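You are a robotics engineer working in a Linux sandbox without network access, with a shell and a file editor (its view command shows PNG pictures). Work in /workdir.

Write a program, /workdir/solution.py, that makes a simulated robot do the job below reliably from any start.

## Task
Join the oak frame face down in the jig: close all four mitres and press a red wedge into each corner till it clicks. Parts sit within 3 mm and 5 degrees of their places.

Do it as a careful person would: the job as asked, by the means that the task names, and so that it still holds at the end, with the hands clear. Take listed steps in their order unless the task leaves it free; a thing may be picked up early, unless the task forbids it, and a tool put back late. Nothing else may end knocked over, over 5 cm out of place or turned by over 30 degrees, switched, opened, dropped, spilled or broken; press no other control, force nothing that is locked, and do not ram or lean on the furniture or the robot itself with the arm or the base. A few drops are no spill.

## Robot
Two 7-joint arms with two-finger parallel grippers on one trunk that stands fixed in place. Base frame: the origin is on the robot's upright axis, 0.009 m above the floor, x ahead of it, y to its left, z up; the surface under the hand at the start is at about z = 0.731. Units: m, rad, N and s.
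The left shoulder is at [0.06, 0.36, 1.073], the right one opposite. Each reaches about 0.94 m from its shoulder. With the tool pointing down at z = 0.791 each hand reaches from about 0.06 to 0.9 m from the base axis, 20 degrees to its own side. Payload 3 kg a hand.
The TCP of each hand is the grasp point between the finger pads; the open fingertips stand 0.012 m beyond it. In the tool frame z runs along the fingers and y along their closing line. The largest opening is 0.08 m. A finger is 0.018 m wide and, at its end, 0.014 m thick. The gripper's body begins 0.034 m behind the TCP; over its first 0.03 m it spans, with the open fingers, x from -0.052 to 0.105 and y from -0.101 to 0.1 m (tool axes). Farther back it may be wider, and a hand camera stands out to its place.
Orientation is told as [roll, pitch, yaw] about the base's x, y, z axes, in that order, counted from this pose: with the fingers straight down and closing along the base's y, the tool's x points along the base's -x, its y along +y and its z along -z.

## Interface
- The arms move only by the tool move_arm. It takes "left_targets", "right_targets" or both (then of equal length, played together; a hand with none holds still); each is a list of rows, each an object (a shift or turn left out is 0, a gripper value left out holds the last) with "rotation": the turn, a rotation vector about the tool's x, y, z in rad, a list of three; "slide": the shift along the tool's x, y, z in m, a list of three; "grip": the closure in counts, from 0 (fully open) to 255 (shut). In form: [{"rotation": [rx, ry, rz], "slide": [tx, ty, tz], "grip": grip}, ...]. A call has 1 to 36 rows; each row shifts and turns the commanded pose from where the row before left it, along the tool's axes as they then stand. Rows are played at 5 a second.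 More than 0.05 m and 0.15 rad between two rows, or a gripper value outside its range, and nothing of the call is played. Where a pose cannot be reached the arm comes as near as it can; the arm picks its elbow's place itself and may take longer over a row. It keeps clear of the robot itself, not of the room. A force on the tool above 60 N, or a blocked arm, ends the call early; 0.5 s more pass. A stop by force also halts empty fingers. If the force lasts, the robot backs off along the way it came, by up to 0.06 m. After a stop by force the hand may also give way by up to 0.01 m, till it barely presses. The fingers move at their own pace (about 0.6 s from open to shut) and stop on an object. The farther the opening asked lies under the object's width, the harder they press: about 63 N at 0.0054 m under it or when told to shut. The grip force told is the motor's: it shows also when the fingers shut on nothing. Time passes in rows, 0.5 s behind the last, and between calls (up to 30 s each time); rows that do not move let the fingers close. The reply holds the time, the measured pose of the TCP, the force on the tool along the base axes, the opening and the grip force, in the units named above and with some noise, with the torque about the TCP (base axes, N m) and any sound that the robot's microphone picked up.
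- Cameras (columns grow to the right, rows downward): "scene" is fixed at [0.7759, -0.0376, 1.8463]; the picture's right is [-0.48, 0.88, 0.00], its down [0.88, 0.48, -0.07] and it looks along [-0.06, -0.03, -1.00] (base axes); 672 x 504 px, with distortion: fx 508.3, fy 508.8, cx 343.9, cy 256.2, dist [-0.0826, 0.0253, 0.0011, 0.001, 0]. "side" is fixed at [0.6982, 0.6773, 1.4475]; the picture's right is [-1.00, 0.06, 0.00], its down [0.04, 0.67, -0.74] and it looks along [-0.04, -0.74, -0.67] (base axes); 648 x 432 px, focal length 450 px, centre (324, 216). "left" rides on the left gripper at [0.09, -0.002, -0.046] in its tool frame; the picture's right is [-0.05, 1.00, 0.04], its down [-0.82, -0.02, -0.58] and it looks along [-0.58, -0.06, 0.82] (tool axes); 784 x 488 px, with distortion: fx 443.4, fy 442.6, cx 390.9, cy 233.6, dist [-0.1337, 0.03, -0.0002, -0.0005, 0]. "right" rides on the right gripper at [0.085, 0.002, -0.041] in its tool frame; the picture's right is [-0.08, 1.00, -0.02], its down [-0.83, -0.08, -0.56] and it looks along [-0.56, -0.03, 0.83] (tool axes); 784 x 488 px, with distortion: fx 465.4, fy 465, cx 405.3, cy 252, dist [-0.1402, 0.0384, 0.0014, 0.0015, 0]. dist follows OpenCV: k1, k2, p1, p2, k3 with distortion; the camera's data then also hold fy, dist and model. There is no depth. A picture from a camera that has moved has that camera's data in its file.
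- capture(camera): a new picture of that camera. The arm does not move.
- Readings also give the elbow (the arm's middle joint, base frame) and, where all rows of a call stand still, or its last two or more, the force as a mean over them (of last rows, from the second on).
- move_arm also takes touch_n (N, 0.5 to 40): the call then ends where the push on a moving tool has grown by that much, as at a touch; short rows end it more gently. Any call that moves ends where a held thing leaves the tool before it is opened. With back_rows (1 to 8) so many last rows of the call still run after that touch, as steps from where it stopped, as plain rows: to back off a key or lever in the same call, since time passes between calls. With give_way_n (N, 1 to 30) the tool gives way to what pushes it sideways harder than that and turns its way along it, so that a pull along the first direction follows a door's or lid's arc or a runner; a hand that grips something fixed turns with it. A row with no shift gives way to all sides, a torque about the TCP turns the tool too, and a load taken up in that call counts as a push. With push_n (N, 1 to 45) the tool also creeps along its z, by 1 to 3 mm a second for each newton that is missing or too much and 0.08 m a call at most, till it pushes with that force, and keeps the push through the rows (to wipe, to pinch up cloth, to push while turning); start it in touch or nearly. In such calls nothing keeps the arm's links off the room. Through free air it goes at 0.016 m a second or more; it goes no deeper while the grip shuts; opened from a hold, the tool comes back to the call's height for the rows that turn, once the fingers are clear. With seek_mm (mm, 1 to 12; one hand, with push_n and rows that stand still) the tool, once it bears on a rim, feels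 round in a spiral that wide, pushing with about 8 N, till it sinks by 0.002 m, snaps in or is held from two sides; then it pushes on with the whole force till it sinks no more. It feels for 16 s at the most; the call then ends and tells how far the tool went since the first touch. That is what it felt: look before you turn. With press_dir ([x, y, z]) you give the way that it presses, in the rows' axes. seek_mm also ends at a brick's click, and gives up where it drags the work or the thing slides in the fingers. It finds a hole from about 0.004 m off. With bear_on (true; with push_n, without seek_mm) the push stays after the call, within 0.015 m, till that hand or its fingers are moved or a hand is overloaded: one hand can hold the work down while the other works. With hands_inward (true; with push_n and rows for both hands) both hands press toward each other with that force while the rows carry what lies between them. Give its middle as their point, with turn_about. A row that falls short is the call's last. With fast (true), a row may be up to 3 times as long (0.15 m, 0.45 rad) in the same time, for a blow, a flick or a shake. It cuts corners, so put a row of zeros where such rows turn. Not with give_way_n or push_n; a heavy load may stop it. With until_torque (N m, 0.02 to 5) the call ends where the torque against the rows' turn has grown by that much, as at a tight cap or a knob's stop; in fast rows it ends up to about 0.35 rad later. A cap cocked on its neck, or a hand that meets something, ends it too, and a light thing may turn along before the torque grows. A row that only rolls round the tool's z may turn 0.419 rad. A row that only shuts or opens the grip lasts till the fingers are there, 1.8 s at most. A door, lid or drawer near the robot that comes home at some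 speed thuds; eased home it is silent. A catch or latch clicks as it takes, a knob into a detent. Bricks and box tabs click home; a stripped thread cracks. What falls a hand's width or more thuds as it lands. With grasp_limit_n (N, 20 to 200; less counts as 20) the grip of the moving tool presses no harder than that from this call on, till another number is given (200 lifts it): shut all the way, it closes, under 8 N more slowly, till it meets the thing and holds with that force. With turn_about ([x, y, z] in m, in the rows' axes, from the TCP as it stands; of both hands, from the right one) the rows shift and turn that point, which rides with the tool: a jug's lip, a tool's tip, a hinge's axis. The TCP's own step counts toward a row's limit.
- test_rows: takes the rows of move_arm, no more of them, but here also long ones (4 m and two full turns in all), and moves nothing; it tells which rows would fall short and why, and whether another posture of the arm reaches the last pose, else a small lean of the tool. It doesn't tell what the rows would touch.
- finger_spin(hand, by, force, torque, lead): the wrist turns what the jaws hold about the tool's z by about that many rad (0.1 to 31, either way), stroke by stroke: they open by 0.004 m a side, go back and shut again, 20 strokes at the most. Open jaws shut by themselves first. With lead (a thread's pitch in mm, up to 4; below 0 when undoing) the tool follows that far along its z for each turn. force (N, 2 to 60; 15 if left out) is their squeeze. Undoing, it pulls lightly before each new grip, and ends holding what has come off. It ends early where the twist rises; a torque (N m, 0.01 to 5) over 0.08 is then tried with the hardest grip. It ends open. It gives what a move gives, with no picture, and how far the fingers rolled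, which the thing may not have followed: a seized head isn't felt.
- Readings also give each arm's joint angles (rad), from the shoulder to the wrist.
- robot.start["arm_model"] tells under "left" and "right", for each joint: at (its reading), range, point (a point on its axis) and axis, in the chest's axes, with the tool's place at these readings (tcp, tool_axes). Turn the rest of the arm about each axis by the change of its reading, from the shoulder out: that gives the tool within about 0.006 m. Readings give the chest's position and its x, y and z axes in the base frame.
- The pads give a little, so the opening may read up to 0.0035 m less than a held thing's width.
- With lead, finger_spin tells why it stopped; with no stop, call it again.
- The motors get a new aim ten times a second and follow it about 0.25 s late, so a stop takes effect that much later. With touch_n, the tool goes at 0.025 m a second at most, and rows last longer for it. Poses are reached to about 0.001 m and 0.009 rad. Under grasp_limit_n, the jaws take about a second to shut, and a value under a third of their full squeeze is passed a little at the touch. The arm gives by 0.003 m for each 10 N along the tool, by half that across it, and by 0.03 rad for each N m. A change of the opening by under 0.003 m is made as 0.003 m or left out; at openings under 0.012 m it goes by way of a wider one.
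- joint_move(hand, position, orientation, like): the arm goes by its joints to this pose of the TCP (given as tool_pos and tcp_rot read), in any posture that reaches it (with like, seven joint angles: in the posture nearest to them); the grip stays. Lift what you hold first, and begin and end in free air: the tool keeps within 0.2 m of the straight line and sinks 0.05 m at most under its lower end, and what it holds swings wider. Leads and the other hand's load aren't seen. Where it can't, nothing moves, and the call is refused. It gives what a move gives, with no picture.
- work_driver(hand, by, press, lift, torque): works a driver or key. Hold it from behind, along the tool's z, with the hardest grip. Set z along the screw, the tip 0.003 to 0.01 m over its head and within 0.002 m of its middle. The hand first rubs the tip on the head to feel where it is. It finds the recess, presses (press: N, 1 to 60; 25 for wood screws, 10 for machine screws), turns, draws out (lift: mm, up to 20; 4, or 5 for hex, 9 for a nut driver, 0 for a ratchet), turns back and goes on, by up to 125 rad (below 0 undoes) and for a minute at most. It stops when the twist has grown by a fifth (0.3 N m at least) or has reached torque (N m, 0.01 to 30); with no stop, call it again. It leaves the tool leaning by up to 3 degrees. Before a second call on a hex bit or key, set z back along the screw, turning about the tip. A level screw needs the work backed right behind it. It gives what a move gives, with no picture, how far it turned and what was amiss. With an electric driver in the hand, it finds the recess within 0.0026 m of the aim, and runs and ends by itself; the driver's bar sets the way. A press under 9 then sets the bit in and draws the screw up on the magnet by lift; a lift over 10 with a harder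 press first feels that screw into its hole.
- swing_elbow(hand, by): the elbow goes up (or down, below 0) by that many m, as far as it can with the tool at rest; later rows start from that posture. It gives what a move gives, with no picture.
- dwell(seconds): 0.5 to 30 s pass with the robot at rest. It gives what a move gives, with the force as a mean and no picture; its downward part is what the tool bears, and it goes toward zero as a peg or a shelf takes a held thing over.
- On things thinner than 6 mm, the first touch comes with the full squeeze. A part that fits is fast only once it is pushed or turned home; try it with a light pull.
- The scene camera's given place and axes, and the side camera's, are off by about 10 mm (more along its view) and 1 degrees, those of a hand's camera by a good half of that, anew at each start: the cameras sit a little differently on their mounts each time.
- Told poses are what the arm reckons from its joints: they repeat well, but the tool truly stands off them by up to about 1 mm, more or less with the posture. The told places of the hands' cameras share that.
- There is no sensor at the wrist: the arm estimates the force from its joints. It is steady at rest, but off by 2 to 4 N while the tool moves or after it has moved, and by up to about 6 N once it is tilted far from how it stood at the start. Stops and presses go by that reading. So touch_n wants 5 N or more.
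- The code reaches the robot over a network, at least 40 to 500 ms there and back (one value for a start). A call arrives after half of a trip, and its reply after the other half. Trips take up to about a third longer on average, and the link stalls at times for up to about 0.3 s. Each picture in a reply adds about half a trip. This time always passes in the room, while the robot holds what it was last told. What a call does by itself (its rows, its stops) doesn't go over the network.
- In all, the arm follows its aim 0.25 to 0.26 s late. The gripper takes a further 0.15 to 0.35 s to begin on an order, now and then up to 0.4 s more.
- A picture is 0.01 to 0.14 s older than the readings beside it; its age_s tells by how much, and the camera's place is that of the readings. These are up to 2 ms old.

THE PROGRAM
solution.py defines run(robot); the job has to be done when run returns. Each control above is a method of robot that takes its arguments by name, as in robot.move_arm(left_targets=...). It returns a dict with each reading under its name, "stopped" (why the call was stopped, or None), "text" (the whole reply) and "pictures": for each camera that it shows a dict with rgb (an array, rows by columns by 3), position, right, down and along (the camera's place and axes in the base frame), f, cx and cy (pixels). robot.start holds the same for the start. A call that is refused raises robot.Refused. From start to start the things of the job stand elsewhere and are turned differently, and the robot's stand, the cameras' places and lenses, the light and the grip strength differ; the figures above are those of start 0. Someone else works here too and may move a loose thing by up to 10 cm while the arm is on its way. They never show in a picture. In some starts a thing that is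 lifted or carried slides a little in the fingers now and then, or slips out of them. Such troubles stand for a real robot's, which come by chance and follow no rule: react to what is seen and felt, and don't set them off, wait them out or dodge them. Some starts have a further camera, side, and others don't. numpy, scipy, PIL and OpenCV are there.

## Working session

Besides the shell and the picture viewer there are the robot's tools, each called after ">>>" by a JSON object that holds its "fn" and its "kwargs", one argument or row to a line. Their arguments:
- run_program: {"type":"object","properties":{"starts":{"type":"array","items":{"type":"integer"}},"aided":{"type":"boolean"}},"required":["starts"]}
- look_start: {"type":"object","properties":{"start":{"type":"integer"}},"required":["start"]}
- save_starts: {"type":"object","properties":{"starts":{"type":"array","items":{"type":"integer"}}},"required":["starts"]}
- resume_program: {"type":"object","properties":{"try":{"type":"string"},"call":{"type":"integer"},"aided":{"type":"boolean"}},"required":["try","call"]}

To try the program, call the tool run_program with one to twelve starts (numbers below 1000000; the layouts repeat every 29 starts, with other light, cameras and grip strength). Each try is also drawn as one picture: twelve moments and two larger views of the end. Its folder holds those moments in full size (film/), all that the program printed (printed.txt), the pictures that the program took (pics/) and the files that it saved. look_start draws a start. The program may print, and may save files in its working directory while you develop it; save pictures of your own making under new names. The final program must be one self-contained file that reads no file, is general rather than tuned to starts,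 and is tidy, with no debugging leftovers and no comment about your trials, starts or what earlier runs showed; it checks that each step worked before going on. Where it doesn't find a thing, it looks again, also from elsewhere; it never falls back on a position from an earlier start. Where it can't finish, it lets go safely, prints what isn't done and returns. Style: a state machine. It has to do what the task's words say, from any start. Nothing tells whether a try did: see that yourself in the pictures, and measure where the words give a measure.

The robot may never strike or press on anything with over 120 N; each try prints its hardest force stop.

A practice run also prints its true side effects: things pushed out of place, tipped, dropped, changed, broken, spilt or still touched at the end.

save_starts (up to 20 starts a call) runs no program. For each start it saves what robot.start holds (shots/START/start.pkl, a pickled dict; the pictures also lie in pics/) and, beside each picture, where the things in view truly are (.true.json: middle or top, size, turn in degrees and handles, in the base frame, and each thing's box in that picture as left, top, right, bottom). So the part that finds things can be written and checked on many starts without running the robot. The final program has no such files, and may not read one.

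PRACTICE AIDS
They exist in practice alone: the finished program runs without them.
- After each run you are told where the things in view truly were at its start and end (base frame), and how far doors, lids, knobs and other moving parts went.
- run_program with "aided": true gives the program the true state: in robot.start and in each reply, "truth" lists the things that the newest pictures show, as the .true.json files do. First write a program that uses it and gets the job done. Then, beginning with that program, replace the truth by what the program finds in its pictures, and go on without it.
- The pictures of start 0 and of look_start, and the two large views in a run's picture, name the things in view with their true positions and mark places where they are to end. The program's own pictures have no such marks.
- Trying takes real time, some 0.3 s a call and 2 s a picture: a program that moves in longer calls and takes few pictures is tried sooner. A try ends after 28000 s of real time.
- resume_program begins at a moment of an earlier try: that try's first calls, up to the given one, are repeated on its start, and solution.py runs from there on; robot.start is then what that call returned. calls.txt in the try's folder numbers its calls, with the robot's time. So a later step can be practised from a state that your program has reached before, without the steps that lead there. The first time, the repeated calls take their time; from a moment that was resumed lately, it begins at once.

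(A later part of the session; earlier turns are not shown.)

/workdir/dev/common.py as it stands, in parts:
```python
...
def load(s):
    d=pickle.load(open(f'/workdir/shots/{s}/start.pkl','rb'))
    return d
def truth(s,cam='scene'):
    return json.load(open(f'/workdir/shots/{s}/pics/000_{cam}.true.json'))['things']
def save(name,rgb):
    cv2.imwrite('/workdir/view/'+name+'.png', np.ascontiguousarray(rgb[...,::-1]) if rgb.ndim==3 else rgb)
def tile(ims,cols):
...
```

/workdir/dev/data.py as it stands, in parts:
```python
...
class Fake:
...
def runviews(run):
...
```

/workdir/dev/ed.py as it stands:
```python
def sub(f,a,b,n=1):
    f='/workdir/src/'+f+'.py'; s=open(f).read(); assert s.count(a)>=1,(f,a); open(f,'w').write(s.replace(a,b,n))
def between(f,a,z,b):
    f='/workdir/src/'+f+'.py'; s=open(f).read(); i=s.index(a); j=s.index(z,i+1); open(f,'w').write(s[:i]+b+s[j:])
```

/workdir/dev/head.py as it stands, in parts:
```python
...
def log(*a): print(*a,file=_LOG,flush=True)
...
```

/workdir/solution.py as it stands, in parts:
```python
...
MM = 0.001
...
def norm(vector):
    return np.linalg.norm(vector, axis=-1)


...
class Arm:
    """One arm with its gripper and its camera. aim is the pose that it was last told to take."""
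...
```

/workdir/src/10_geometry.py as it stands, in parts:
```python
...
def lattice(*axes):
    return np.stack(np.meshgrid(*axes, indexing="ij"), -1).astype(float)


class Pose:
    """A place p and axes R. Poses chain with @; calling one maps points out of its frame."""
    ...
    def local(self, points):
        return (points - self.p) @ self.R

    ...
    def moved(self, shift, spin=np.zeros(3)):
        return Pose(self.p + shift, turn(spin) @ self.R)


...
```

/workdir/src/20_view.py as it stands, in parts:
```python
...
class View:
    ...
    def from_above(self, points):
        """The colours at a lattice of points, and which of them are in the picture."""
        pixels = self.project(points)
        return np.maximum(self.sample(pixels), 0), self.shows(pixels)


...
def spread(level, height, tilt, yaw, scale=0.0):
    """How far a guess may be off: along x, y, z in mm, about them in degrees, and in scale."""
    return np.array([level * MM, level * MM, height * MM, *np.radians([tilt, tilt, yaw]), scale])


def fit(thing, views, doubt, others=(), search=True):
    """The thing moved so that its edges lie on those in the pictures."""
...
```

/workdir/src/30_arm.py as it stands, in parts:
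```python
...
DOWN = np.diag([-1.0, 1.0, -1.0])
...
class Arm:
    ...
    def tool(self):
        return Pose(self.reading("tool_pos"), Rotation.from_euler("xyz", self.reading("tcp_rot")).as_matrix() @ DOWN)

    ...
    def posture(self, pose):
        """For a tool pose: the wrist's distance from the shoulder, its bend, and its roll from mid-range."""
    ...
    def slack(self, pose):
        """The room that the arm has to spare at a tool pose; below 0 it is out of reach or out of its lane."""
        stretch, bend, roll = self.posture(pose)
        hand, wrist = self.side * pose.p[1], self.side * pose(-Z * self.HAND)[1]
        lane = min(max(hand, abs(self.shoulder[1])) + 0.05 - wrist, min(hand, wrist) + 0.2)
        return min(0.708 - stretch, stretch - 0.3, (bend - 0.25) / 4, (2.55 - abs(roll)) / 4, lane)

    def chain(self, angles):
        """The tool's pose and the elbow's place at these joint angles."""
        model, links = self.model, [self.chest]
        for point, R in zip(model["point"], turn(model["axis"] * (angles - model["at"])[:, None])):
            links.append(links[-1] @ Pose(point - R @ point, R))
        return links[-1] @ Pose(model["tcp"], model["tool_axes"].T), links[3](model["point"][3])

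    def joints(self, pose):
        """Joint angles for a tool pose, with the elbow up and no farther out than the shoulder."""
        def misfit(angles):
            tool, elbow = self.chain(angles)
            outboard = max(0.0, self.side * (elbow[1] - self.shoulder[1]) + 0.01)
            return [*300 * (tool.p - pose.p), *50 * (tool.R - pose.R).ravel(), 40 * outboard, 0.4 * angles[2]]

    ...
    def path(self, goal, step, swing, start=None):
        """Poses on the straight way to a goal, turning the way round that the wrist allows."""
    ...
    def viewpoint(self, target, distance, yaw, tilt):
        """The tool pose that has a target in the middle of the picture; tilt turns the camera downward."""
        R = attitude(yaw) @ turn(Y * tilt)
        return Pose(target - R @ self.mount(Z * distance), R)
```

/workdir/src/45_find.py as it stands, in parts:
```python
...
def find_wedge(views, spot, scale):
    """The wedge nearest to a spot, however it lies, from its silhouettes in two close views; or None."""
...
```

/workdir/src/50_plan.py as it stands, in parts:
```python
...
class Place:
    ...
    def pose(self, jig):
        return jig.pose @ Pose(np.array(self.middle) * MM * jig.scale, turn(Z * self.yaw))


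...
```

View /workdir/view/p.png

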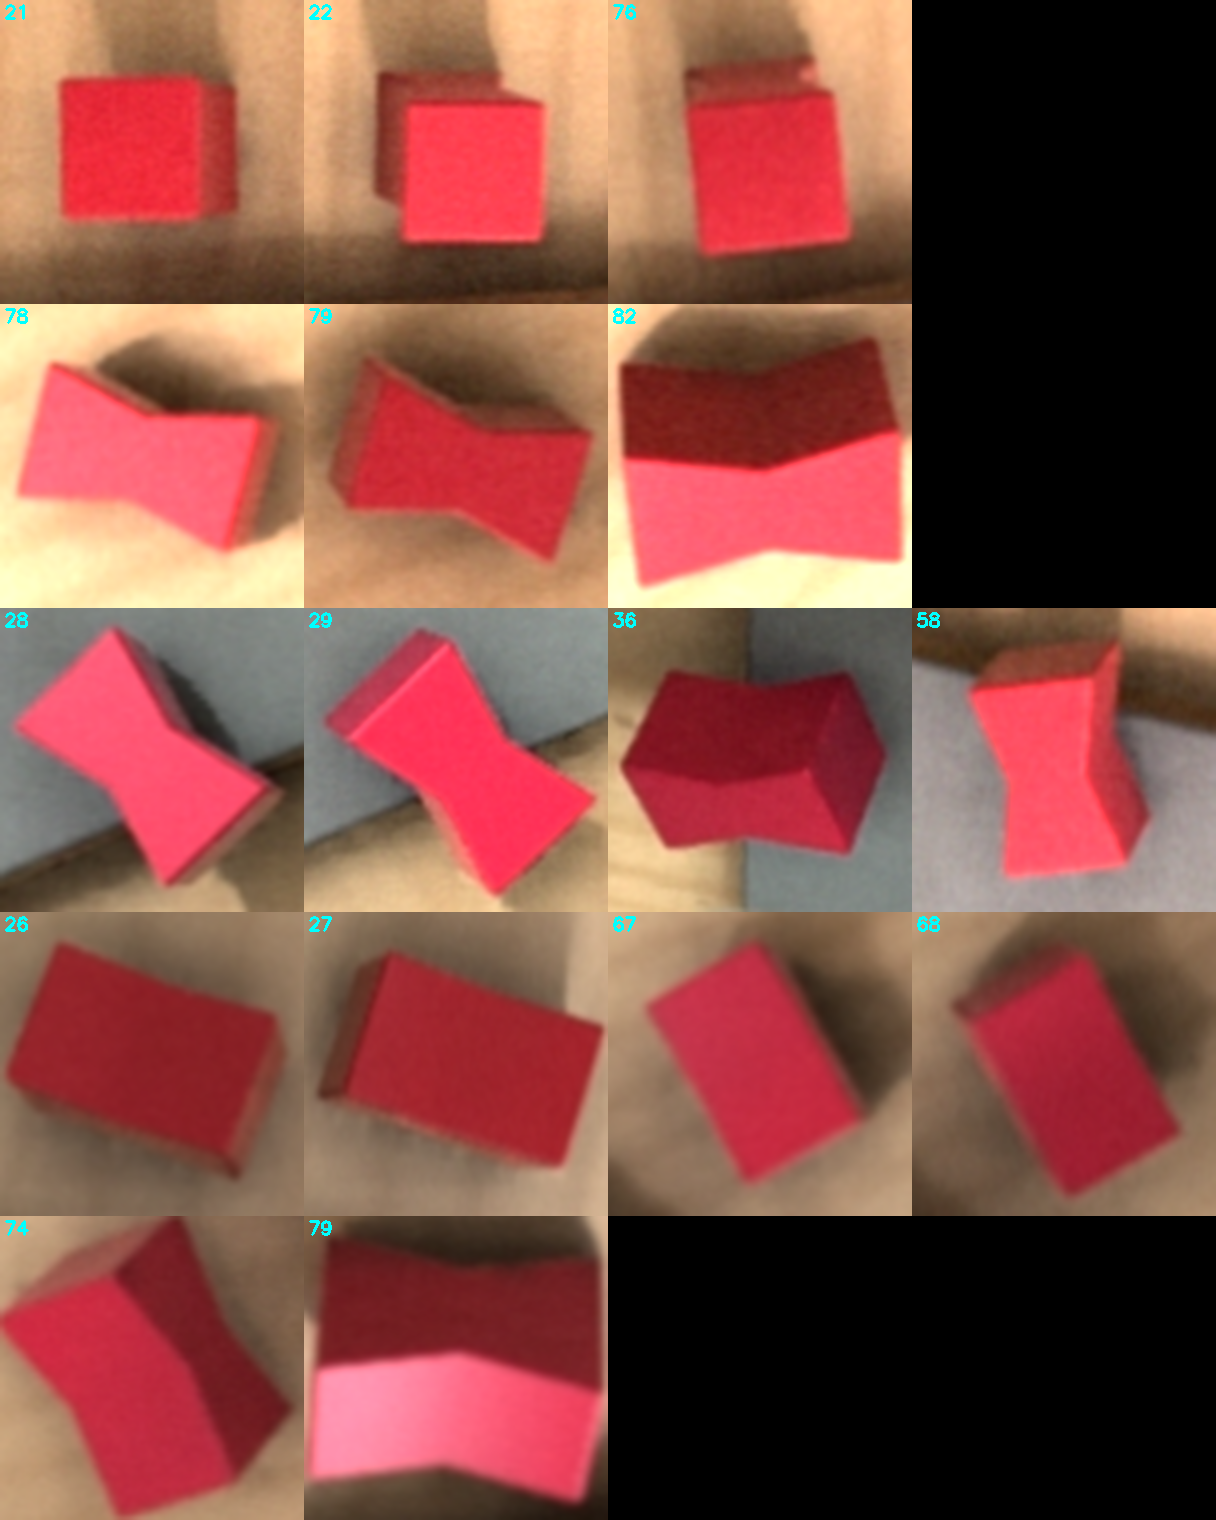

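```bash
cd /workdir/dev && sed -n '384,406p;568,590p' ../runs/015_start6/log.txt | cut -c1-230; head -3 ../runs/015_start6/calls.txt; grep -E '^ *(42[0-9]|43[0-3])\b' ../runs/015_start6/calls.txt | cut -c1-150
```

```text
  #295 t=364.6 move r 3  p [548.5  57.1 768.7] r [ 0.    0.   29.51] F [0.05, -0.41, 0.9] E [ 270. -183. 1251.] gap 19.1 27N  
== start_wedge
  #296 t=365.8 move r 3  p [548.1  56.7 821. ] r [ 0.    0.   29.51] F [0.2, -1.0, 0.6] E [ 253. -198. 1280.] gap 19.1 27N  
  #297 t=367.1 join r 0  p [677.9 -72.3 836.1] r [ 0.11 -0.11 31.28] F [0.2, -0.3, 0.5] E [ 302. -247. 1261.] gap 19.1 27N  
  #298 t=367.9 move r 1  p [677.8 -71.2 836. ] r [ 0.11 -0.11 31.28] F [0.19, -0.17, 0.49] E [ 302. -247. 1261.] gap 19.1 27N  
  #299 capture right -> pic 63
   heldw err [-1.2  0.3  0.8 -0.7]
   mouth 0.74 [ 0.12 -0.12  0.42]
  #300 t=368.9 move r 1  p [678.4 -72.4 818. ] r [ 0.17 -0.11 31.8 ] F [-0.8, 0.4, 1.3] E [ 308. -245. 1252.] gap 19.1 28N  
  #301 t=371.9 move r 11 {'touch_n': 8} p [677.6 -72.2 791.1] r [ 0.06  0.   31.8 ] F [-0.5, -0.7, 1.4] E [ 316. -241. 1238.] gap 19.1 27N  
   lowered [-0.41 -0.33 -0.28] [ 0.08 -0.03  0.22]
  #302 t=373.5 move r 3  p [677.5 -72.2 791. ] r [ 0.06  0.   31.8 ] F [-0.48, -0.62, 1.38] E [ 316. -241. 1238.] gap 30.1 0N  
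  #303 t=374.9 move r 4  p [677.9 -72.1 820.7] r [ 0.06 -0.11 31.8 ] F [-0.2, -0.1, 0.0] E [ 307. -245. 1254.] gap 30.1 0N  
== press_wedge
  #304 t=376.1 move r 3  p [678.1 -71.9 808. ] r [ 0.06  0.   31.8 ] F [0.32, -0.68, 0.87] E [ 311. -244. 1247.] gap 0.0 21N  
  #305 t=380.1 move r 27 {'touch_n': 12} p [678.8 -71.8 791.4] r [ 0.06  0.   31.8 ] F [0.1, -0.7, 1.6] E [ 316. -241. 1237.] gap 0.0 21N stopped in row 17 (right hand): TOUCH 
   press 12 [0.75 0.05 0.92] 0
  #306 t=382.7 move r 16 {'touch_n': 22} p [679.  -71.6 791.3] r [ 0.11 -0.11 31.63] F [-0.3, -0.8, 2.7] E [ 316. -241. 1237.] gap 0.0 21N stopped in row 10 (right hand): TOUCH 
   press 22 [0.95 0.25 0.82] 0
  #307 t=386.2 move r 16 {'touch_n': 32} p [678.7 -71.6 790.2] r [-0.23 -0.11 31.51] F [0.7, -0.8, 1.9] E [ 316. -241. 1236.] gap 0.0 21N stopped in row 15 (right hand): TOUCH {'heard': 'snap'}
   press 32 [ 0.65  0.25 -0.28] 1
  #308 t=387.6 move r 4  p [677.4 -71.9 820.4] r [ 0.    0.29 31.51] F [0.0, -1.0, -0.4] E [ 307. -245. 1253.] gap 0.0 21N  
== choose
  #424 t=541.1 join r 0  p [494.2 -98.4 829. ] r [ 0.17 -0.06 83.59] F [-0.3, -0.2, 1.7] E [ 213. -268. 1346.] gap 18.9 27N  
  #425 t=542.9 join r 0  p [ 497.6 -221.2  836.2] r [ 0.    0.11 30.71] F [0.6, -0.5, 1.0] E [ 199. -316. 1365.] gap 18.9 27N  
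  #426 t=543.6 move r 1  p [ 497.5 -221.   836.6] r [ 0.    0.11 30.6 ] F [0.18, -0.31, 1.07] E [ 199. -316. 1365.] gap 18.9 27N  
  #427 capture right -> pic 83
   heldw err [-1.  -0.8  1.5 89.6]
   mouth 0.76 [ 0.18 -0.15  0.77]
  #428 t=544.6 move r 1  p [ 497.3 -220.9  818.4] r [ 0.    0.11 30.08] F [0.2, 0.6, 0.9] E [ 214. -312. 1357.] gap 18.9 26N  
  #429 t=547.4 move r 11 {'touch_n': 8} p [ 498.  -221.2  791.9] r [ 0.    0.11 30.08] F [-0.5, 0.7, 0.5] E [ 235. -305. 1343.] gap 18.9 27N  
   lowered [ 0.29 -0.12 -0.26] [-0.03  0.04 -0.1 ]
  #430 t=548.8 move r 3  p [ 498.  -221.2  791.8] r [ 0.    0.11 30.08] F [-0.5, 0.63, 0.48] E [ 235. -305. 1343.] gap 29.9 0N  
  #431 t=550.2 move r 4  p [ 497.3 -221.4  821.5] r [ 0.    0.11 30.08] F [-0.6, -0.3, -0.4] E [ 211. -313. 1359.] gap 29.9 0N  
== press_wedge
  #432 t=551.4 move r 3  p [ 497.4 -221.2  808.6] r [ 0.    0.11 30.08] F [-0.57, -0.45, 0.41] E [ 221. -310. 1352.] gap 0.0 21N  
  #433 t=555.3 move r 27 {'touch_n': 12} p [ 498.  -221.2  790.6] r [ 0.    0.11 30.08] F [0.5, 0.3, 0.3] E [ 236. -305. 1343.] gap 0.0 21N stopped in row 16 (right hand): TOUCH 
   press 12 [ 0.49 -0.01 -0.16] 0
  #434 t=557.4 move r 15 {'touch_n': 22} p [ 498.  -220.9  790.6] r [ 0.    0.11 30.08] F [0.2, -0.8, 2.1] E [ 236. -305. 1343.] gap 0.0 21N stopped in row 7 (right hand): TOUCH 
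   press 22 [ 0.49  0.29 -0.16] 0
  #435 t=559.9 move r 15 {'touch_n': 32} p [ 498.  -220.8  790.6] r [ 0.    0.11 30.08] F [0.2, 0.9, 3.4] E [ 236. -305. 1343.] gap 0.0 21N stopped in row 10 (right hand): TOUCH 
   press 32 [ 0.49  0.39 -0.16] 0
  #436 t=562.8 move r 15 {'touch_n': 40} p [ 498.1 -220.5  790.4] r [ 0.   -0.11 30.42] F [-0.9, -0.7, 5.1] E [ 236. -306. 1343.] gap 0.0 21N stopped in row 11 (right hand): TOUCH 
   press 40 [ 0.59  0.69 -0.36] 0
  #437 t=564.2 move r 4  p [ 496.7 -222.4  820.6] r [ 0.   -0.11 30.42] F [-0.1, 0.0, 0.9] E [ 211. -314. 1359.] gap 0.0 22N  
!! the wedge did not click
1 1.6 s joint_move
2 3.7 s joint_move
3 5.2 s joint_move
420 533.4 s move_arm
421 536.4 s move_arm
422 538.0 s move_arm
423 539.4 s move_arm
424 541.1 s joint_move
425 542.9 s joint_move
426 543.6 s move_arm
427 543.7 s capture
428 544.6 s move_arm
429 547.4 s move_arm
430 548.8 s move_arm
431 550.2 s move_arm
432 551.4 s move_arm
433 555.3 s move_arm
```

```bash
cd /workdir && cat > dev/x1.py <<'E'

def run(robot):
    arm=Arm(robot,'right') if 'arm_model' in robot.start else None
    print(list(robot.start.keys())[-8:], list(robot.start.get('pictures',{})))
    def w(tag,d):
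        d2=robot.capture(camera='right')
        T=[t for t in d2['truth'] if 'wedge' in t['name']]
        p=np.array(d['right_tool_pos'])
        t=min(T,key=lambda t:norm(np.array(t['centre'])-p)) if T else None
        print(tag,'tool %.1f'%(p[2]*1000),'F',d.get('right_mean force',d['right_contact_force'])[2],t and (np.array(t['centre'])*1000,t['yaw'],t['tilt']),d.get('heard',''),[round(t['centre'][2]*1000) for t in d2['truth'] if 'oak' in t['name']][:1])
    def mv(dz,grip=None,**k):
        r={'slide':[0,0,dz*MM]}
        if grip is not None: r['grip']=grip
        return robot.move_arm(right_targets=[r,{},{},{}],**k)
    w('held',mv(0))
    w('open',mv(0,160))
    w('up',mv(-15))
    w('shut',mv(0,255))
    w('d',mv(5))
    for k in range(16):
        d=mv(1.2); w('d',d)
        if d.get('heard') or d['right_contact_force'][2]>40: break
    w('up',mv(-30))
E
cat src/[1-3]*.py dev/head.py dev/x1.py | sed 's/^    arm=Arm.*//' > solution.py
```

```text
(no output)
```

>>> {"fn": "resume_program", "kwargs": {
  "try": "015_start6",
  "call": 301,
  "aided": true
}}

```text
start 6: the program ran to its end; ended at 407 s after 44 calls; force stops 0; side effects: none; picture: runs/016_start6/film.png
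truly, at the start (base frame, m): frame jig middle [0.587, -0.147, 0.756], turned 76.0 degrees; long oak side middle [0.738, 0.17, 0.764], turned 158.0 degrees; short oak side middle [0.647, 0.067, 0.764], turned 175.0 degrees; long oak side middle [0.586, -0.345, 0.764], turned -6.0 degrees; short oak side middle [0.708, 0.121, 0.764], turned -13.0 degrees; red corner wedge middle [0.692, -0.005, 0.759], turned -132.0 degrees; red corner wedge middle [0.62, 0.205, 0.759], turned -31.0 degrees; red corner wedge middle [0.548, 0.057, 0.759], turned 75.0 degrees; red corner wedge middle [0.54, -0.554, 0.753], turned -6.0 degrees; short side board middle [0.684, 0.101, 0.748], turned 72.0 degrees; long side board middle [0.606, -0.442, 0.748], turned 88.0 degrees
truly, at the end (base frame, m): frame jig middle [0.587, -0.147, 0.756], turned 76.0 degrees; long oak side middle [0.522, -0.131, 0.768], turned -104.0 degrees; short oak side middle [0.609, -0.058, 0.768], turned 166.0 degrees; long oak side middle [0.652, -0.163, 0.768], turned 76.0 degrees; short oak side middle [0.565, -0.236, 0.768], turned -14.0 degrees; red corner wedge middle [0.692, -0.005, 0.759], turned -132.0 degrees; red corner wedge middle [0.62, 0.205, 0.759], turned -31.0 degrees; red corner wedge middle [0.677, -0.073, 0.774], turned 76.0 degrees; red corner wedge middle [0.54, -0.554, 0.753], turned -6.0 degrees; short side board middle [0.684, 0.101, 0.748], turned 72.0 degrees; long side board middle [0.606, -0.442, 0.748], turned 88.0 degrees
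['right_joint angles', 'right_elbow', "right joints allow a turn about the tool's z of", 'chest position', 'chest axes', 'truth', 'pictures', 'arm_model'] []
held tool 791.2 F 1.36 (array([677., -72., 782.]), 77.0, 0)  [768]
open tool 791.1 F 1.4 (array([677., -72., 774.]), 77.0, 0)  [768]
up tool 805.6 F 0.76 (array([677., -72., 774.]), 77.0, 0)  [768]
shut tool 805.5 F 0.55 (array([677., -72., 774.]), 77.0, 0)  [768]
d tool 801.0 F 1.14 (array([677., -72., 774.]), 77.0, 0)  [768]
d tool 800.2 F 1.4 (array([677., -72., 774.]), 77.0, 0)  [768]
d tool 798.6 F 1.11 (array([677., -72., 774.]), 77.0, 0)  [768]
d tool 797.7 F 1.18 (array([677., -72., 774.]), 77.0, 0)  [768]
d tool 796.1 F 0.88 (array([677., -72., 774.]), 77.0, 0)  [768]
d tool 795.2 F 0.8 (array([677., -72., 774.]), 77.0, 0)  [768]
d tool 793.9 F 1.35 (array([677., -72., 774.]), 77.0, 0)  [768]
d tool 792.8 F 1.2 (array([677., -72., 774.]), 77.0, 0)  [768]
d tool 791.3 F 1.29 (array([677., -72., 774.]), 77.0, 0)  [768]
d tool 791.2 F 3.39 (array([677., -72., 774.]), 77.0, 0)  [768]
d tool 791.2 F 5.39 (array([677., -73., 773.]), 77.0, 0)  [768]
d tool 791.1 F 7.49 (array([677., -72., 773.]), 77.0, 0)  [768]
d tool 791.1 F 10.72 (array([677., -72., 773.]), 77.0, 0)  [768]
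d tool 791.0 F 12.65 (array([677., -72., 773.]), 77.0, 0)  [768]
d tool 791.0 F 14.52 (array([678., -72., 773.]), 77.0, 0)  [768]
d tool 791.1 F 16.3 (array([678., -72., 773.]), 77.0, 0)  [768]
d tool 791.1 F 18.29 (array([678., -72., 773.]), 77.0, 0)  [768]
up tool 812.2 F 1.13 (array([677., -73., 774.]), 76.0, 0)  [768]
```

```bash
cd /workdir/dev && python - <<'E'
from data import *
d=pickle.load(open('/workdir/runs/015_start6/log.pkl','rb'))
for i in (21,78): print([(t['centre'],t['yaw'],t['tilt']) for t in d['pics'][i]['truth'] if 'wedge' in t['name'] and t['tilt']])
for s in sorted(map(int,os.listdir('/workdir/shots'))):
    T=truth(s)
    w=[(t['tilt'],t['yaw']) for t in T if t.get('tilt')]
    if w: print(s,s%29,w,end='; ')
print()
for s in (0,29,13,8,28):
    print(s,[(t['name'][:7],t['centre'],t['yaw']) for t in truth(s) if 'wedge' not in t['name']])
E
grep -v '^  #' ../runs/015_start13/log.txt | cut -c1-220 | sed -n 20,42p;  grep -A22 -m1 '== lay_side' ../runs/015_start13/log.txt | grep '^  #' | cut -c1-200
```

```text
[([0.54, -0.554, 0.753], -6.0, 90)]
[([0.491, 0.024, 0.749], 92.0, 180)]
3 3 [(90, 3.0)]; 5 5 [(4, -43.0)]; 6 6 [(90, -6.0)]; 8 8 [(59, 49.0)]; 12 12 [(180, 84.0)]; 24 24 [(6, -171.0)]; 28 28 [(9, -2.0)]; 32 3 [(90, 6.0)]; 35 6 [(90, -13.0)]; 37 8 [(59, 48.0)]; 61 3 [(90, 19.0)]; 64 6 [(90, -13.0)]; 66 8 [(90, 23.0)]; 500001 12 [(180, 84.0)]; 
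0 [('frame j', [0.735, -0.061, 0.744], 152.0), ('long oa', [0.793, -0.421, 0.751], -169.0), ('short o', [0.705, 0.183, 0.751], 0.0), ('long oa', [0.845, -0.284, 0.751], -21.0), ('short o', [0.923, -0.418, 0.751], -89.0), ('long si', [0.824, -0.349, 0.736], 81.0), ('short s', [0.747, 0.21, 0.736], 81.0)]
29 [('frame j', [0.735, -0.062, 0.744], 152.0), ('long oa', [0.792, -0.421, 0.751], -169.0), ('short o', [0.705, 0.183, 0.751], 0.0), ('long oa', [0.845, -0.284, 0.751], -21.0), ('short o', [0.923, -0.418, 0.751], -89.0), ('short s', [0.747, 0.209, 0.736], 81.0), ('long si', [0.824, -0.349, 0.736], 81.0)]
13 [('frame j', [0.752, -0.185, 0.762], -174.0), ('long oa', [0.758, -0.493, 0.768], -157.0), ('short o', [0.666, 0.061, 0.769], -11.0), ('long oa', [0.764, -0.383, 0.768], 180.0), ('short o', [0.682, 0.16, 0.769], 152.0), ('short s', [0.703, 0.099, 0.753], 82.0), ('long si', [0.73, -0.475, 0.752], 93.0)]
8 [('frame j', [0.755, -0.104, 0.758], -82.0), ('long oa', [0.776, -0.406, 0.765], -158.0), ('short o', [0.745, 0.154, 0.765], 12.0), ('long oa', [0.743, 0.083, 0.765], 10.0), ('short o', [0.724, 0.221, 0.765], 31.0), ('long si', [0.796, -0.369, 0.75], 84.0), ('short s', [0.764, 0.196, 0.75], 111.0)]
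28 [('frame j', [0.774, -0.084, 0.757], -85.0), ('long oa', [0.877, -0.399, 0.764], -36.0), ('short o', [0.807, -0.312, 0.764], -171.0), ('long oa', [0.814, 0.106, 0.763], -2.0), ('short o', [0.842, 0.251, 0.764], -7.0), ('long si', [0.825, 0.214, 0.748], -106.0)]
   adopt wedge p=[606.95  20.46 761.74] rpy=[-0.   -0.   13.97] s=1.0680 sup=0.77 err [-1.   0.5 -2.3 -0. ]
== choose
== sight_place
== pick
   plan right short side p=[680.7  160.14 766.71] rpy=[ -0.    -0.   152.35] s=1.0680 sup=0.78 grip [19.34 -3.74 17.76] [ 0.   16.04 -0.  ] [40.97 40.97] short side p=[0.   4.   4.86] rpy=[-16.04   0.     0.  ] s=1.0680 
   hover 0.74 short side p=[681.78 160.11 769.63] rpy=[ -0.    -0.02 152.51] s=1.0701 sup=0.82 
   lowered [-0.16 -0.45 -0.09] [-0.22 -0.17  0.15]
== lay_side
   held 0.51 [ 0.1   0.11 -0.17] [-0.05 -0.14  0.04] err [-0.2  0.1 -1.5  0.2]
   lowered [-0.24  0.22 -0.8 ] [-0.16  0.11 -0.06]
   pushed [ 0.01 -2.87 -0.41]
   jig jig p=[ 751.47 -184.77  762.78] rpy=[-0.03  0.08  6.21] s=1.0680 sup=0.68 err [-0.5  0.2 -0.2  0.2]
   seat short side p=[0.5  3.22 0.24] rpy=[-0.    0.   -0.31] s=1.0680 sup=0.72 3.7442965347096067 0.00550801944864876
!! the short side does not lie true in its seat
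== recover
   jig jig p=[ 751.52 -184.91  762.83] rpy=[-0.04  0.11  6.22] s=1.0680 sup=0.72 err [-0.5  0.1 -0.2  0.2]
   seat short side p=[0.48 3.23 0.27] rpy=[-0.   -0.   -0.34] s=1.0680 sup=0.73 3.7891791497497906 0.002147705286876911
== survey
   adopt short side p=[ 846.14 -174.37  775.37] rpy=[ 0.    0.   95.91] s=1.0680 sup=0.80 err [ 0.1 -0.4  1.4 -0.1]
== choose
== drag
   lowered [ 0.25 -0.05  9.13] [ 0.    0.   -0.03]
== survey
  #181 t=236.6 move r 3  p [665.7 172.5 843.6] r [  0.11  16.27 152.69] F [1.2, 0.7, 0.0] E [ 292. -139. 1136.] gap 31.2 50N  
  #182 t=238.7 join r 0  p [754.5   9.1 844.4] r [ -7.22  17.59 122.21] F [-0.1, 0.6, 0.3] E [ 325. -203. 1181.] gap 31.2 51N  
  #183 t=240.1 join r 0  p [ 842.  -155.3  844.5] r [-16.5   15.53  91.62] F [0.2, 0.0, -0.4] E [ 359. -265. 1164.] gap 31.2 50N  
  #184 t=241.7 move r 1  p [ 842.2 -155.4  844.3] r [-16.5   15.47  91.67] F [0.68, 0.3, -0.14] E [ 359. -265. 1164.] gap 31.2 50N  
  #185 capture right -> pic 42
  #186 t=242.9 move r 2  p [ 840.7 -155.9  823.1] r [-16.5   15.47  91.67] F [-0.8, 0.9, -0.2] E [ 362. -264. 1153.] gap 31.2 50N  
  #187 t=246.0 move r 12 {'touch_n': 8} p [ 841.6 -155.3  796.7] r [-16.5   15.58  91.67] F [0.6, 0.6, 0.8] E [ 366. -263. 1134.] gap 31.2 50N  
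  #188 t=247.2 move r 3  p [ 841.6 -155.2  798.2] r [-16.5   15.47  91.67] F [0.33, 1.04, 1.94] E [ 366. -263. 1135.] gap 35.1 0N  
  #189 t=248.3 move r 2 {'touch_n': 8} p [ 844.7 -155.2  797.9] r [-16.5   15.47  91.67] F [-0.6, 1.7, 1.7] E [ 367. -263. 1130.] gap 35.1 0N  
  #190 t=250.3 move r 7  p [ 842.1 -155.6  842.6] r [-16.5   15.47  91.67] F [-0.1, 0.0, -0.7] E [ 359. -265. 1163.] gap 41.2 0N  
  #191 t=251.8 join r 0  p [ 742.3 -134.9  911.1] r [-11.69  31.4  100.04] F [0.2, 1.0, 0.2] E [ 300. -250. 1265.] gap 41.2 0N  
  #192 t=253.1 join r 0  p [ 643.8 -114.5  980.6] r [  0.    45.61 112.47] F [-0.8, -0.8, -0.2] E [ 237. -241. 1320.] gap 41.2 0N  
  #193 t=253.9 move r 1  p [ 643.5 -113.3  980.1] r [  0.29  45.89 112.59] F [-0.76, 0.58, -1.14] E [ 238. -240. 1319.] gap 41.2 0N  
  #194 capture right -> pic 43
  #195 t=255.9 join r 0  p [ 770.8 -131.3  997.8] r [  0.4   45.89 112.59] F [-1.3, 0.5, -1.9] E [ 306. -225. 1240.] gap 41.2 0N  
  #196 t=256.8 move r 1  p [ 771.7 -130.8  998.4] r [  0.29  45.89 112.59] F [-0.99, 0.65, -1.47] E [ 306. -225. 1239.] gap 41.2 0N  
  #197 capture right -> pic 44
```

```bash
cd /workdir/dev && cat > z2.py <<'E'
from data import *
def rect(v,w,o,a,b,ra,rb,cell=.05):
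    g=lattice(np.arange(-ra,ra,cell),np.arange(-rb,rb,cell))*MM
    P=w.pose(o*w.scale+g[...,:1]*a+g[...,1:]*b)
    return v.from_above(P)[0]
ims=[]
V=runviews('015_start6')
w=find_wedge(V[21:23],np.array((.5407,-.554,.7515)),.9926)
for i in (21,22,76):
    u=fit(w,[V[i]],spread(1,1,.3,1))
    s=np.sign(u.pose.R[2,0])
    im=rect(V[i],u,X*s*.01,Y,Z,9,9); ims.append(im)
    g=norm(ndimage.gaussian_filter(im,(3,12,0),order=(1,0,0)))
    print(i,[round((g[280:330,j].argmax()+280-g[30:80,j].argmax()-30)*.05,2) for j in range(70,300,20)])
w=find_wedge(V[78:80],np.array((.4914,.0247,.7475)),.9926)
u=fit(w,[V[82]],spread(1,1,.3,1)); s=np.sign(u.pose.local(V[82].pose.p)[1])
im=rect(V[82],u,Y*s*.00635,X,Z,13,9); ims.append(im)
g=norm(ndimage.gaussian_filter(im,(3,12,0),order=(1,0,0))); print([round((g[430:490,j].argmax()+430-g[30:90,j].argmax()-30)*.05,2) for j in range(70,300,20)])
V=runviews('014_start21')
w=find_wedge(V[67:69],np.array((.7199,-.1794,.7409)),.9617)
for i in (67,79):
    u=fit(w,[V[i]],spread(1,1,.3,1)); s=np.sign(u.pose.R[2,1])
    im=rect(V[i],u,Y*s*.00635,X,Z,13,9); ims.append(im)
    g=norm(ndimage.gaussian_filter(im,(3,12,0),order=(1,0,0))); print([round((g[430:490,j].argmax()+430-g[30:90,j].argmax()-30)*.05,2) for j in range(70,300,20)])
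save('p',tile([np.clip(i,0,255).astype(np.uint8) for i in ims],3))
E
python z2.py | sed 's/np.float64//g'
```

```text
21 [(12.85), (12.9), (12.9), (12.85), (12.8), (12.75), (12.75), (12.8), (12.75), (12.75), (12.75), (12.65)]
22 [(12.2), (12.15), (12.2), (12.2), (12.3), (12.2), (12.2), (12.25), (12.3), (12.3), (12.65), (12.35)]
76 [(12.5), (12.5), (12.5), (12.5), (12.5), (12.5), (12.45), (12.45), (12.5), (12.65), (12.8), (12.6)]
[(19.7), (19.8), (19.8), (19.85), (19.8), (19.85), (19.85), (19.75), (19.8), (19.8), (19.8), (19.8)]
[(21.15), (19.0), (19.05), (19.1), (19.05), (19.05), (19.0), (18.95), (18.95), (18.95), (19.05), (19.1)]
[(18.55), (18.5), (18.9), (18.9), (18.95), (18.9), (18.95), (18.9), (18.95), (18.95), (18.95), (19.05)]
```

View /workdir/view/p.png

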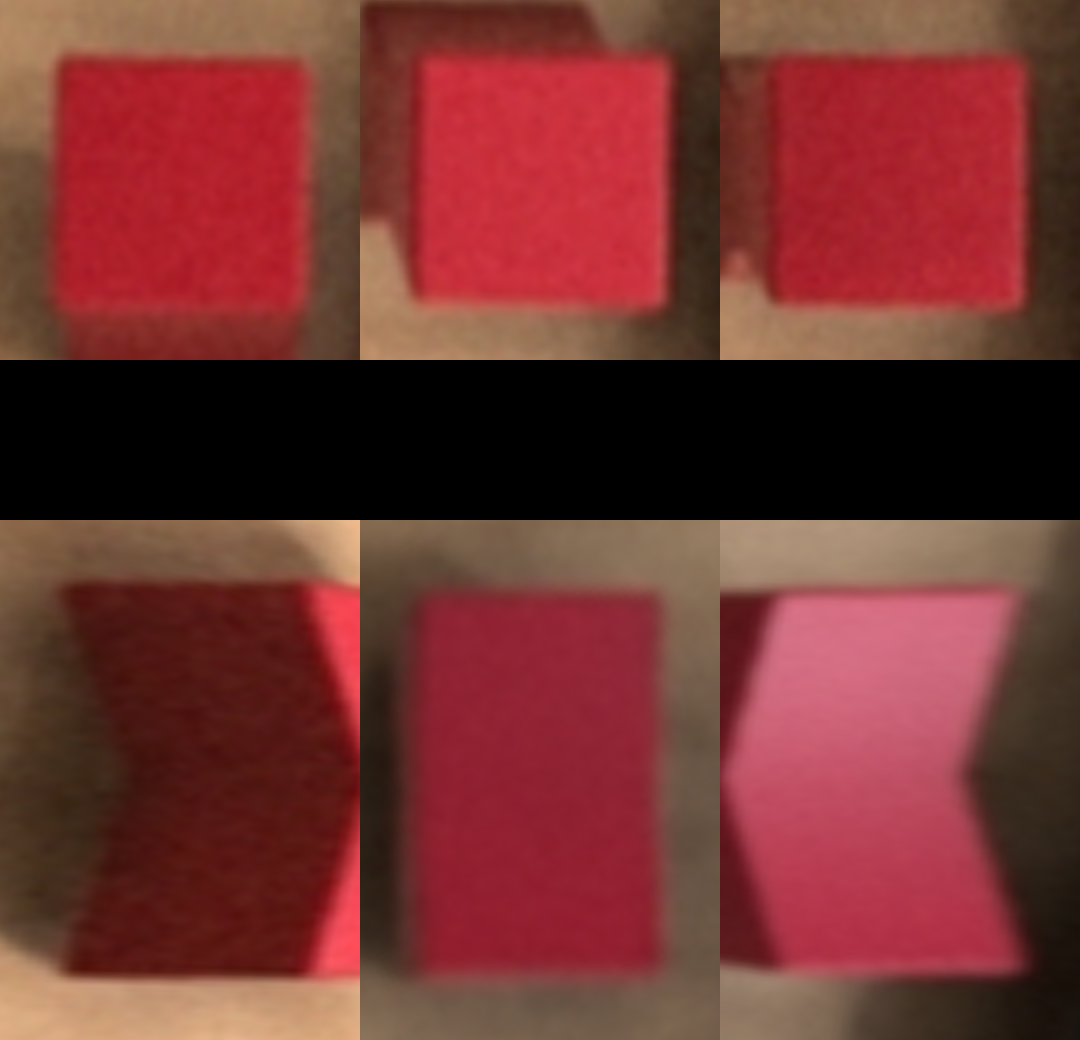

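```bash
cd /workdir/dev && grep -n -m1 -B7 -A2 'stops so far' ../runs/015_start3/log.txt | cut -c1-330; python - <<'E'
import re,glob,numpy as np
for f in sorted(glob.glob('/workdir/runs/01[45]*/log.txt')):
    R=[]
    for l in open(f):
        if l.startswith('=='): st=l.split()[1]
        m=re.search(r'#(\d+) t=\S+ (move|join) r .*? p \[(.*?)\] r \[(.*?)\].* E \[(.*?)\]',l)
        if m: R.append((float(m[5].split()[1]),m[1],st,m[2],m[3],m[4],m[5]))
    print(f[14:26],*min(R))
E
```

```text
1514-  #1338 t=2106.2 move r 1  p [ 867.3 -248.7  941.6] r [  0.11  45.89 134.93] F [-1.99, 1.27, -0.3] E [ 344. -294. 1221.] gap 41.8 0N  
1515-  #1339 capture right -> pic 293
1516-  #1340 t=2110.1 join r 0  p [ 813.5 -329.6  983.6] r [-10.08  26.41  95.  ] F [-1.7, 0.1, -1.0] E [ 316. -328. 1274.] gap 41.8 0N  
1517-  #1341 t=2111.8 join r 0  p [ 760.  -410.3 1024.9] r [-3.27 19.08 59.7 ] F [-1.1, 0.8, -0.2] E [ 308. -354. 1286.] gap 41.8 0N  
1518-  #1342 t=2114.3 join r 0  p [ 706.  -491.8 1066.3] r [ 0.   28.71 22.52] F [0.3, -0.8, 2.0] E [ 337. -352. 1246.] gap 41.8 0N  
1519-  #1343 t=2115.3 move r 1  p [ 706.  -491.8 1066.4] r [ 0.   28.71 22.52] F [0.31, -0.81, 2.01] E [ 337. -352. 1246.] gap 41.8 0N  
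1520-  #1344 capture right -> pic 294
1521:  #1345 t=2118.8 join r 0  p [ 627.2 -488.3 1105.7] r [ 7.96 17.76 16.5 ] F [0.6, -0.7, -1.4] E [ 232. -393. 1348.] gap 41.8 0N stopped (right hand): the arm was blocked; the commanded pose is now the measured one {'the right forearm leant on something, up to 64 N': '', 'stops so far': 1}
1522-!! the right arm stopped on its way
1523-== recover
014_start17/ -356.0 80 survey join  660.2 -325.5 1078.1    0.     28.71 -180.02  133. -356. 1391.
014_start21/ -359.0 404 pick move  714.6 -446.   760.9 -0.11  0.17 80.21  346. -359. 1231.
014_start4/l -361.0 310 lay_side move  767.5 -393.7  833.2   -0.17    0.   -173.72  342. -361. 1238.
014_start5/l -361.0 237 pick move  769.  -424.6  761.4  -1.03  -4.3  136.59  367. -361. 1185.
015_start0/l -356.0 190 pick move  747.5 -426.6  763.8  0.11  0.   11.69  356. -356. 1211.
015_start13/ -355.0 73 survey join  820.5 -488.8 1074.5  -0.11  28.88 157.51  281. -355. 1314.
015_start2/l -368.0 255 pick move  692.1 -560.6  764.9  -0.17   0.   148.97  351. -368. 1220.
015_start24/ -364.0 423 pick move  652.2 -601.3  757.   0.06  0.11 70.42  351. -364. 1221.
015_start28/ -358.0 537 sight_place join  609.7 -305.8 1025.7  19.19  12.61 -54.2   144. -358. 1389.
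015_start3/l -393.0 1345 survey join  627.2 -488.3 1105.7  7.96 17.76 16.5   232. -393. 1348.
015_start6/l -356.0 390 lay_aside move  540.9 -547.9  844.   0.29 37.93 83.42  249. -356. 1339.
015_start8/l -363.0 435 pick move  832.8 -481.2  768.9   0.17   0.11 111.61  386. -363. 1092.
```

```bash
cd /workdir/dev && cat > z3.py <<'E'
from data import *
a=Arm(Fake(load(3)),'right')
R=Rotation.from_euler('xyz',[0,28.71,22.52],degrees=True).as_matrix()@DOWN
p=Pose([.706,-.4918,1.0663],R); step=R@a.mount.R@[.45,.22,0]*.1
print(a.model['range'].T)
for q in (p,p.moved(-step),p.moved(-2*step),Pose([.6272,-.4883,1.1057],Rotation.from_euler('xyz',[7.96,17.76,16.5],degrees=True).as_matrix()@DOWN)):
    j=a.joints(q); t,e=a.chain(j); print(q.p,j,e,norm(t.p-q.p),a.slack(q),np.array(a.posture(q)))
E
python z3.py; sed -n 1523,1530p ../runs/015_start3/log.txt | cut -c1-170; python - <<'E'
import re,glob,numpy as np
# slow joint moves = detours
for f in sorted(glob.glob('/workdir/runs/01[45]*/log.txt')):
    t0=0;prev=None;n=0;cap=False
    for l in open(f):
        if 'capture' in l or l.startswith('=='): cap=True
        m=re.search(r'#(\d+) t=(\S+) (move|join) (r|l) .*? p \[(.*?)\] r \[(.*?)\].* E \[(.*?)\]',l)
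        if m:
            t=float(m[2])
            if m[3]=='join' and t-t0>2.9 and not cap and n<3: print(f[14:26],m[1],round(t-t0,1),m[4],prev,'->',m[5],m[6],m[7]); n+=1
            t0=t;prev=(m[5],m[6]);cap=False
E
```

```text
[[-2.86 -1.73 -2.86  0.1  -2.86 -0.58 -3.65]
 [ 2.86  1.73  2.86  3.04  2.86  3.12  2.08]]
[ 0.71 -0.49  1.07] [ 0.19  0.79 -0.56  0.98  0.08  1.86 -0.69] [ 0.34 -0.35  1.25] 9.941053721062673e-06 0.012107183814022537 [ 0.7   0.95 -0.27]
[ 0.7  -0.54  1.06] [ 0.25  0.9  -0.85  0.95  0.26  1.85 -0.85] [ 0.35 -0.35  1.23] 2.7987529892628384e-05 0.010027461303745322 [ 0.7   0.95 -0.21]
[ 0.7  -0.59  1.05] [ 0.27  1.16 -1.34  0.86  0.68  1.94 -1.06] [ 0.37 -0.36  1.18] 0.0002793065926563515 0.0047719601777506115 [ 0.7   0.95 -0.14]
[ 0.63 -0.49  1.11] [ 0.33  0.37 -0.66  1.52  0.16  1.66 -0.61] [ 0.24 -0.35  1.34] 4.1645151593769705e-06 0.04027506121924507 [ 0.62  1.   -0.31]
== recover
  #1346 t=2120.7 join r 0  p [ 611.4 -320.  1064.5] r [-3.32  3.09 62.8 ] F [-0.3, 0.0, 0.2] E [ 146. -352. 1388.] gap 41.8 0N  {'the right forearm leant on something, up
  #1347 t=2123.2 join r 0  p [ 595.  -153.4 1023.5] r [-17.65  17.42 107.2 ] F [-2.6, 1.2, 0.4] E [ 145. -325. 1386.] gap 41.8 0N  {'stops so far': 1}
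  #1348 t=2125.1 join r 0  p [579.2  15.9 981.9] r [  0.29  46.01 157.51] F [-1.4, 0.1, -0.2] E [ 187. -243. 1350.] gap 41.8 0N  {'stops so far': 1}
  #1349 t=2126.2 move r 1  p [579.1  15.4 981.9] r [  0.11  45.89 157.33] F [-1.39, -0.28, -0.47] E [ 187. -243. 1350.] gap 41.8 0N  {'stops so far': 1}
  #1350 capture right -> pic 295
  #1351 t=2128.7 join r 0  p [677.2 100.6 983. ] r [  0.    45.72 157.51] F [-2.6, 1.9, -0.1] E [ 249. -182. 1271.] gap 41.8 0N  {'stops so far': 1}
  #1352 t=2129.8 move r 1  p [677.3 100.8 984. ] r [ -0.11  45.78 157.39] F [-1.83, 1.42, 0.43] E [ 249. -182. 1271.] gap 41.8 0N  {'stops so far': 1}
014_start4/l 187 3.1 l ('559.4 290.9 833.4', '   0.11    0.11 -178.99') -> 565.  159.4 833.8  -0.06  -0.23 -91.39  242.  290. 1335.
014_start4/l 188 3.1 l ('565.  159.4 833.8', ' -0.06  -0.23 -91.39') -> 570.3  28.5 833.3  0.    0.   -3.67  252.  233. 1305.
015_start2/l 231 3.0 r ('706.3  -2.9 818.3', '  0.    0.  165.3') ->  668.2 -140.6  818.9  0.11 -0.11 79.98  301. -275. 1276.
015_start24/ 68 3.1 r (' 659.2 -336.9 1038. ', '  0.    26.41 134.99') ->  658.9 -486.  1068.3   0.    28.42 157.51  149. -360. 1387.
015_start28/ 226 3.1 r (' 487.  -419.5 1153.4', '0.   3.9  0.11') ->  613.3 -479.3 1104.5 -0.11  7.68  0.    182. -354. 1376.
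015_start28/ 591 3.0 r (' 711.8 -115.   834.5', ' 0.   -0.23 74.2 ') -> 693.9   6.4 840.2   0.     0.23 140.49  313. -216. 1220.
015_start3/l 488 3.1 l (' 524.3  424.2 1134. ', ' 0.   14.32 -0.29') ->  689.1  488.5 1065.5  0.   28.48  0.    340.  352. 1241.
015_start3/l 1054 2.9 r (' 819.7 -339.2 1012.1', '  2.01  36.5  146.91') ->  773.  -436.5 1078.5   0.    28.71 157.39  235. -351. 1349.
015_start3/l 1211 3.5 l (' 533.2  431.1 1134.9', '  2.86  14.21 -10.89') ->  705.8  502.5 1066.1  -0.11  28.71 -22.4   340.  351. 1241.
015_start8/l 223 3.0 l ('733.6 106.7 829.8', ' -0.11   0.   -71.1 ') -> 728.5 -13.  830.6 -0.11  0.17  7.62  330.  208. 1175.
```

```bash
cd /workdir/dev && cat > z3.py <<'E'
from data import *
import sys
a=Arm(Fake(load(3)),'right')
R=Rotation.from_euler('xyz',[0,28.71,22.52],degrees=True).as_matrix()@DOWN
def worst(p,q,step,show=False):
    J=[a.joints(x) for x in [p]+a.path(q,step,1.6,p)]
    if show: print(np.array(J))
    E=np.array([a.chain(u+t*(v-u))[1] for u,v in zip(J,J[1:]) for t in np.linspace(0,1,7)])
    return E[:,1].min()
print(worst(Pose([.706,-.4918,1.0663],R),a.rest,.2,True))
rng=np.random.default_rng(0)
def rnd():
    while True:
        p=a.viewpoint(np.array([rng.uniform(.45,.95),rng.uniform(-.65,-.2),.75]),rng.choice([.17,.27,.4]),rng.uniform(0,7),rng.choice([.5,.8]))
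        if a.slack(p)>.01: return p
P=[(rnd(),a.rest if k%2 else rnd()) for k in range(60)]
for step in (.2,.12): print(step,np.percentile([worst(p,q,step) for p,q in P],[0,5,25,50])*1000)
E
python z3.py; python - <<'E'
from ed import *
sub('30_arm','''            outboard = max(0.0, self.side * (elbow[1] - self.shoulder[1]) + 0.01)
            return [*300 * (tool.p - pose.p), *50 * (tool.R - pose.R).ravel(), 40 * outboard, 0.4 * angles[2]]''','''            outboard = np.maximum(0, self.side * np.array([elbow[1] - self.shoulder[1], angles[0] / 4]) + 0.01)
            return [*300 * (tool.p - pose.p), *50 * (tool.R - pose.R).ravel(), *40 * outboard, 0.4 * angles[2]]''')
E
python z3.py
```

```text
[[ 0.19  0.79 -0.56  0.98  0.08  1.86 -0.69]
 [-0.48 -0.12  0.37  2.   -0.08  1.47 -0.3 ]
 [-0.04 -0.82  0.03  2.45  0.02  1.52 -0.02]]
-0.3936479498617484
0.2 [-410.43 -377.3  -362.92 -353.47]
0.12 [-395.5  -380.13 -361.13 -353.19]
[[ 0.19  0.79 -0.56  0.98  0.08  1.86 -0.69]
 [ 0.03 -0.12 -0.12  2.   -0.13  1.48 -0.25]
 [ 0.   -0.82 -0.    2.45 -0.    1.52  0.  ]]
-0.37026008127658305
0.2 [-412.65 -389.09 -364.42 -360.41]
0.12 [-398.76 -383.7  -362.16 -360.41]
```

```bash
cd /workdir/dev && sed -i 's/    return E\[:,1\].min()/    if E[:,1].min()<-.38 and step>.15: print(E[E[:,1].argmin()],p.p,q.p)\n    return np.where(E[:,0]<.31,E[:,1],0).min()/' z3.py && python z3.py
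```

```text
[[ 0.19  0.79 -0.56  0.98  0.08  1.86 -0.69]
 [ 0.03 -0.12 -0.12  2.   -0.13  1.48 -0.25]
 [ 0.   -0.82 -0.    2.45 -0.    1.52  0.  ]]
-0.37026008127658305
[ 0.09 -0.39  1.4 ] [ 0.57 -0.48  0.94] [ 0.36 -0.36  1.2 ]
[ 0.03 -0.39  1.4 ] [ 0.8  -0.46  0.83] [ 0.48 -0.55  1.07]
[ 0.09 -0.41  1.39] [ 0.53 -0.48  0.94] [ 0.36 -0.36  1.2 ]
[ 0.01 -0.39  1.39] [ 0.5  -0.56  1.07] [ 0.55 -0.3   1.07]
0.2 [-412.65 -389.09 -364.42 -360.41]
0.12 [-398.76 -383.7  -362.16 -360.41]
```

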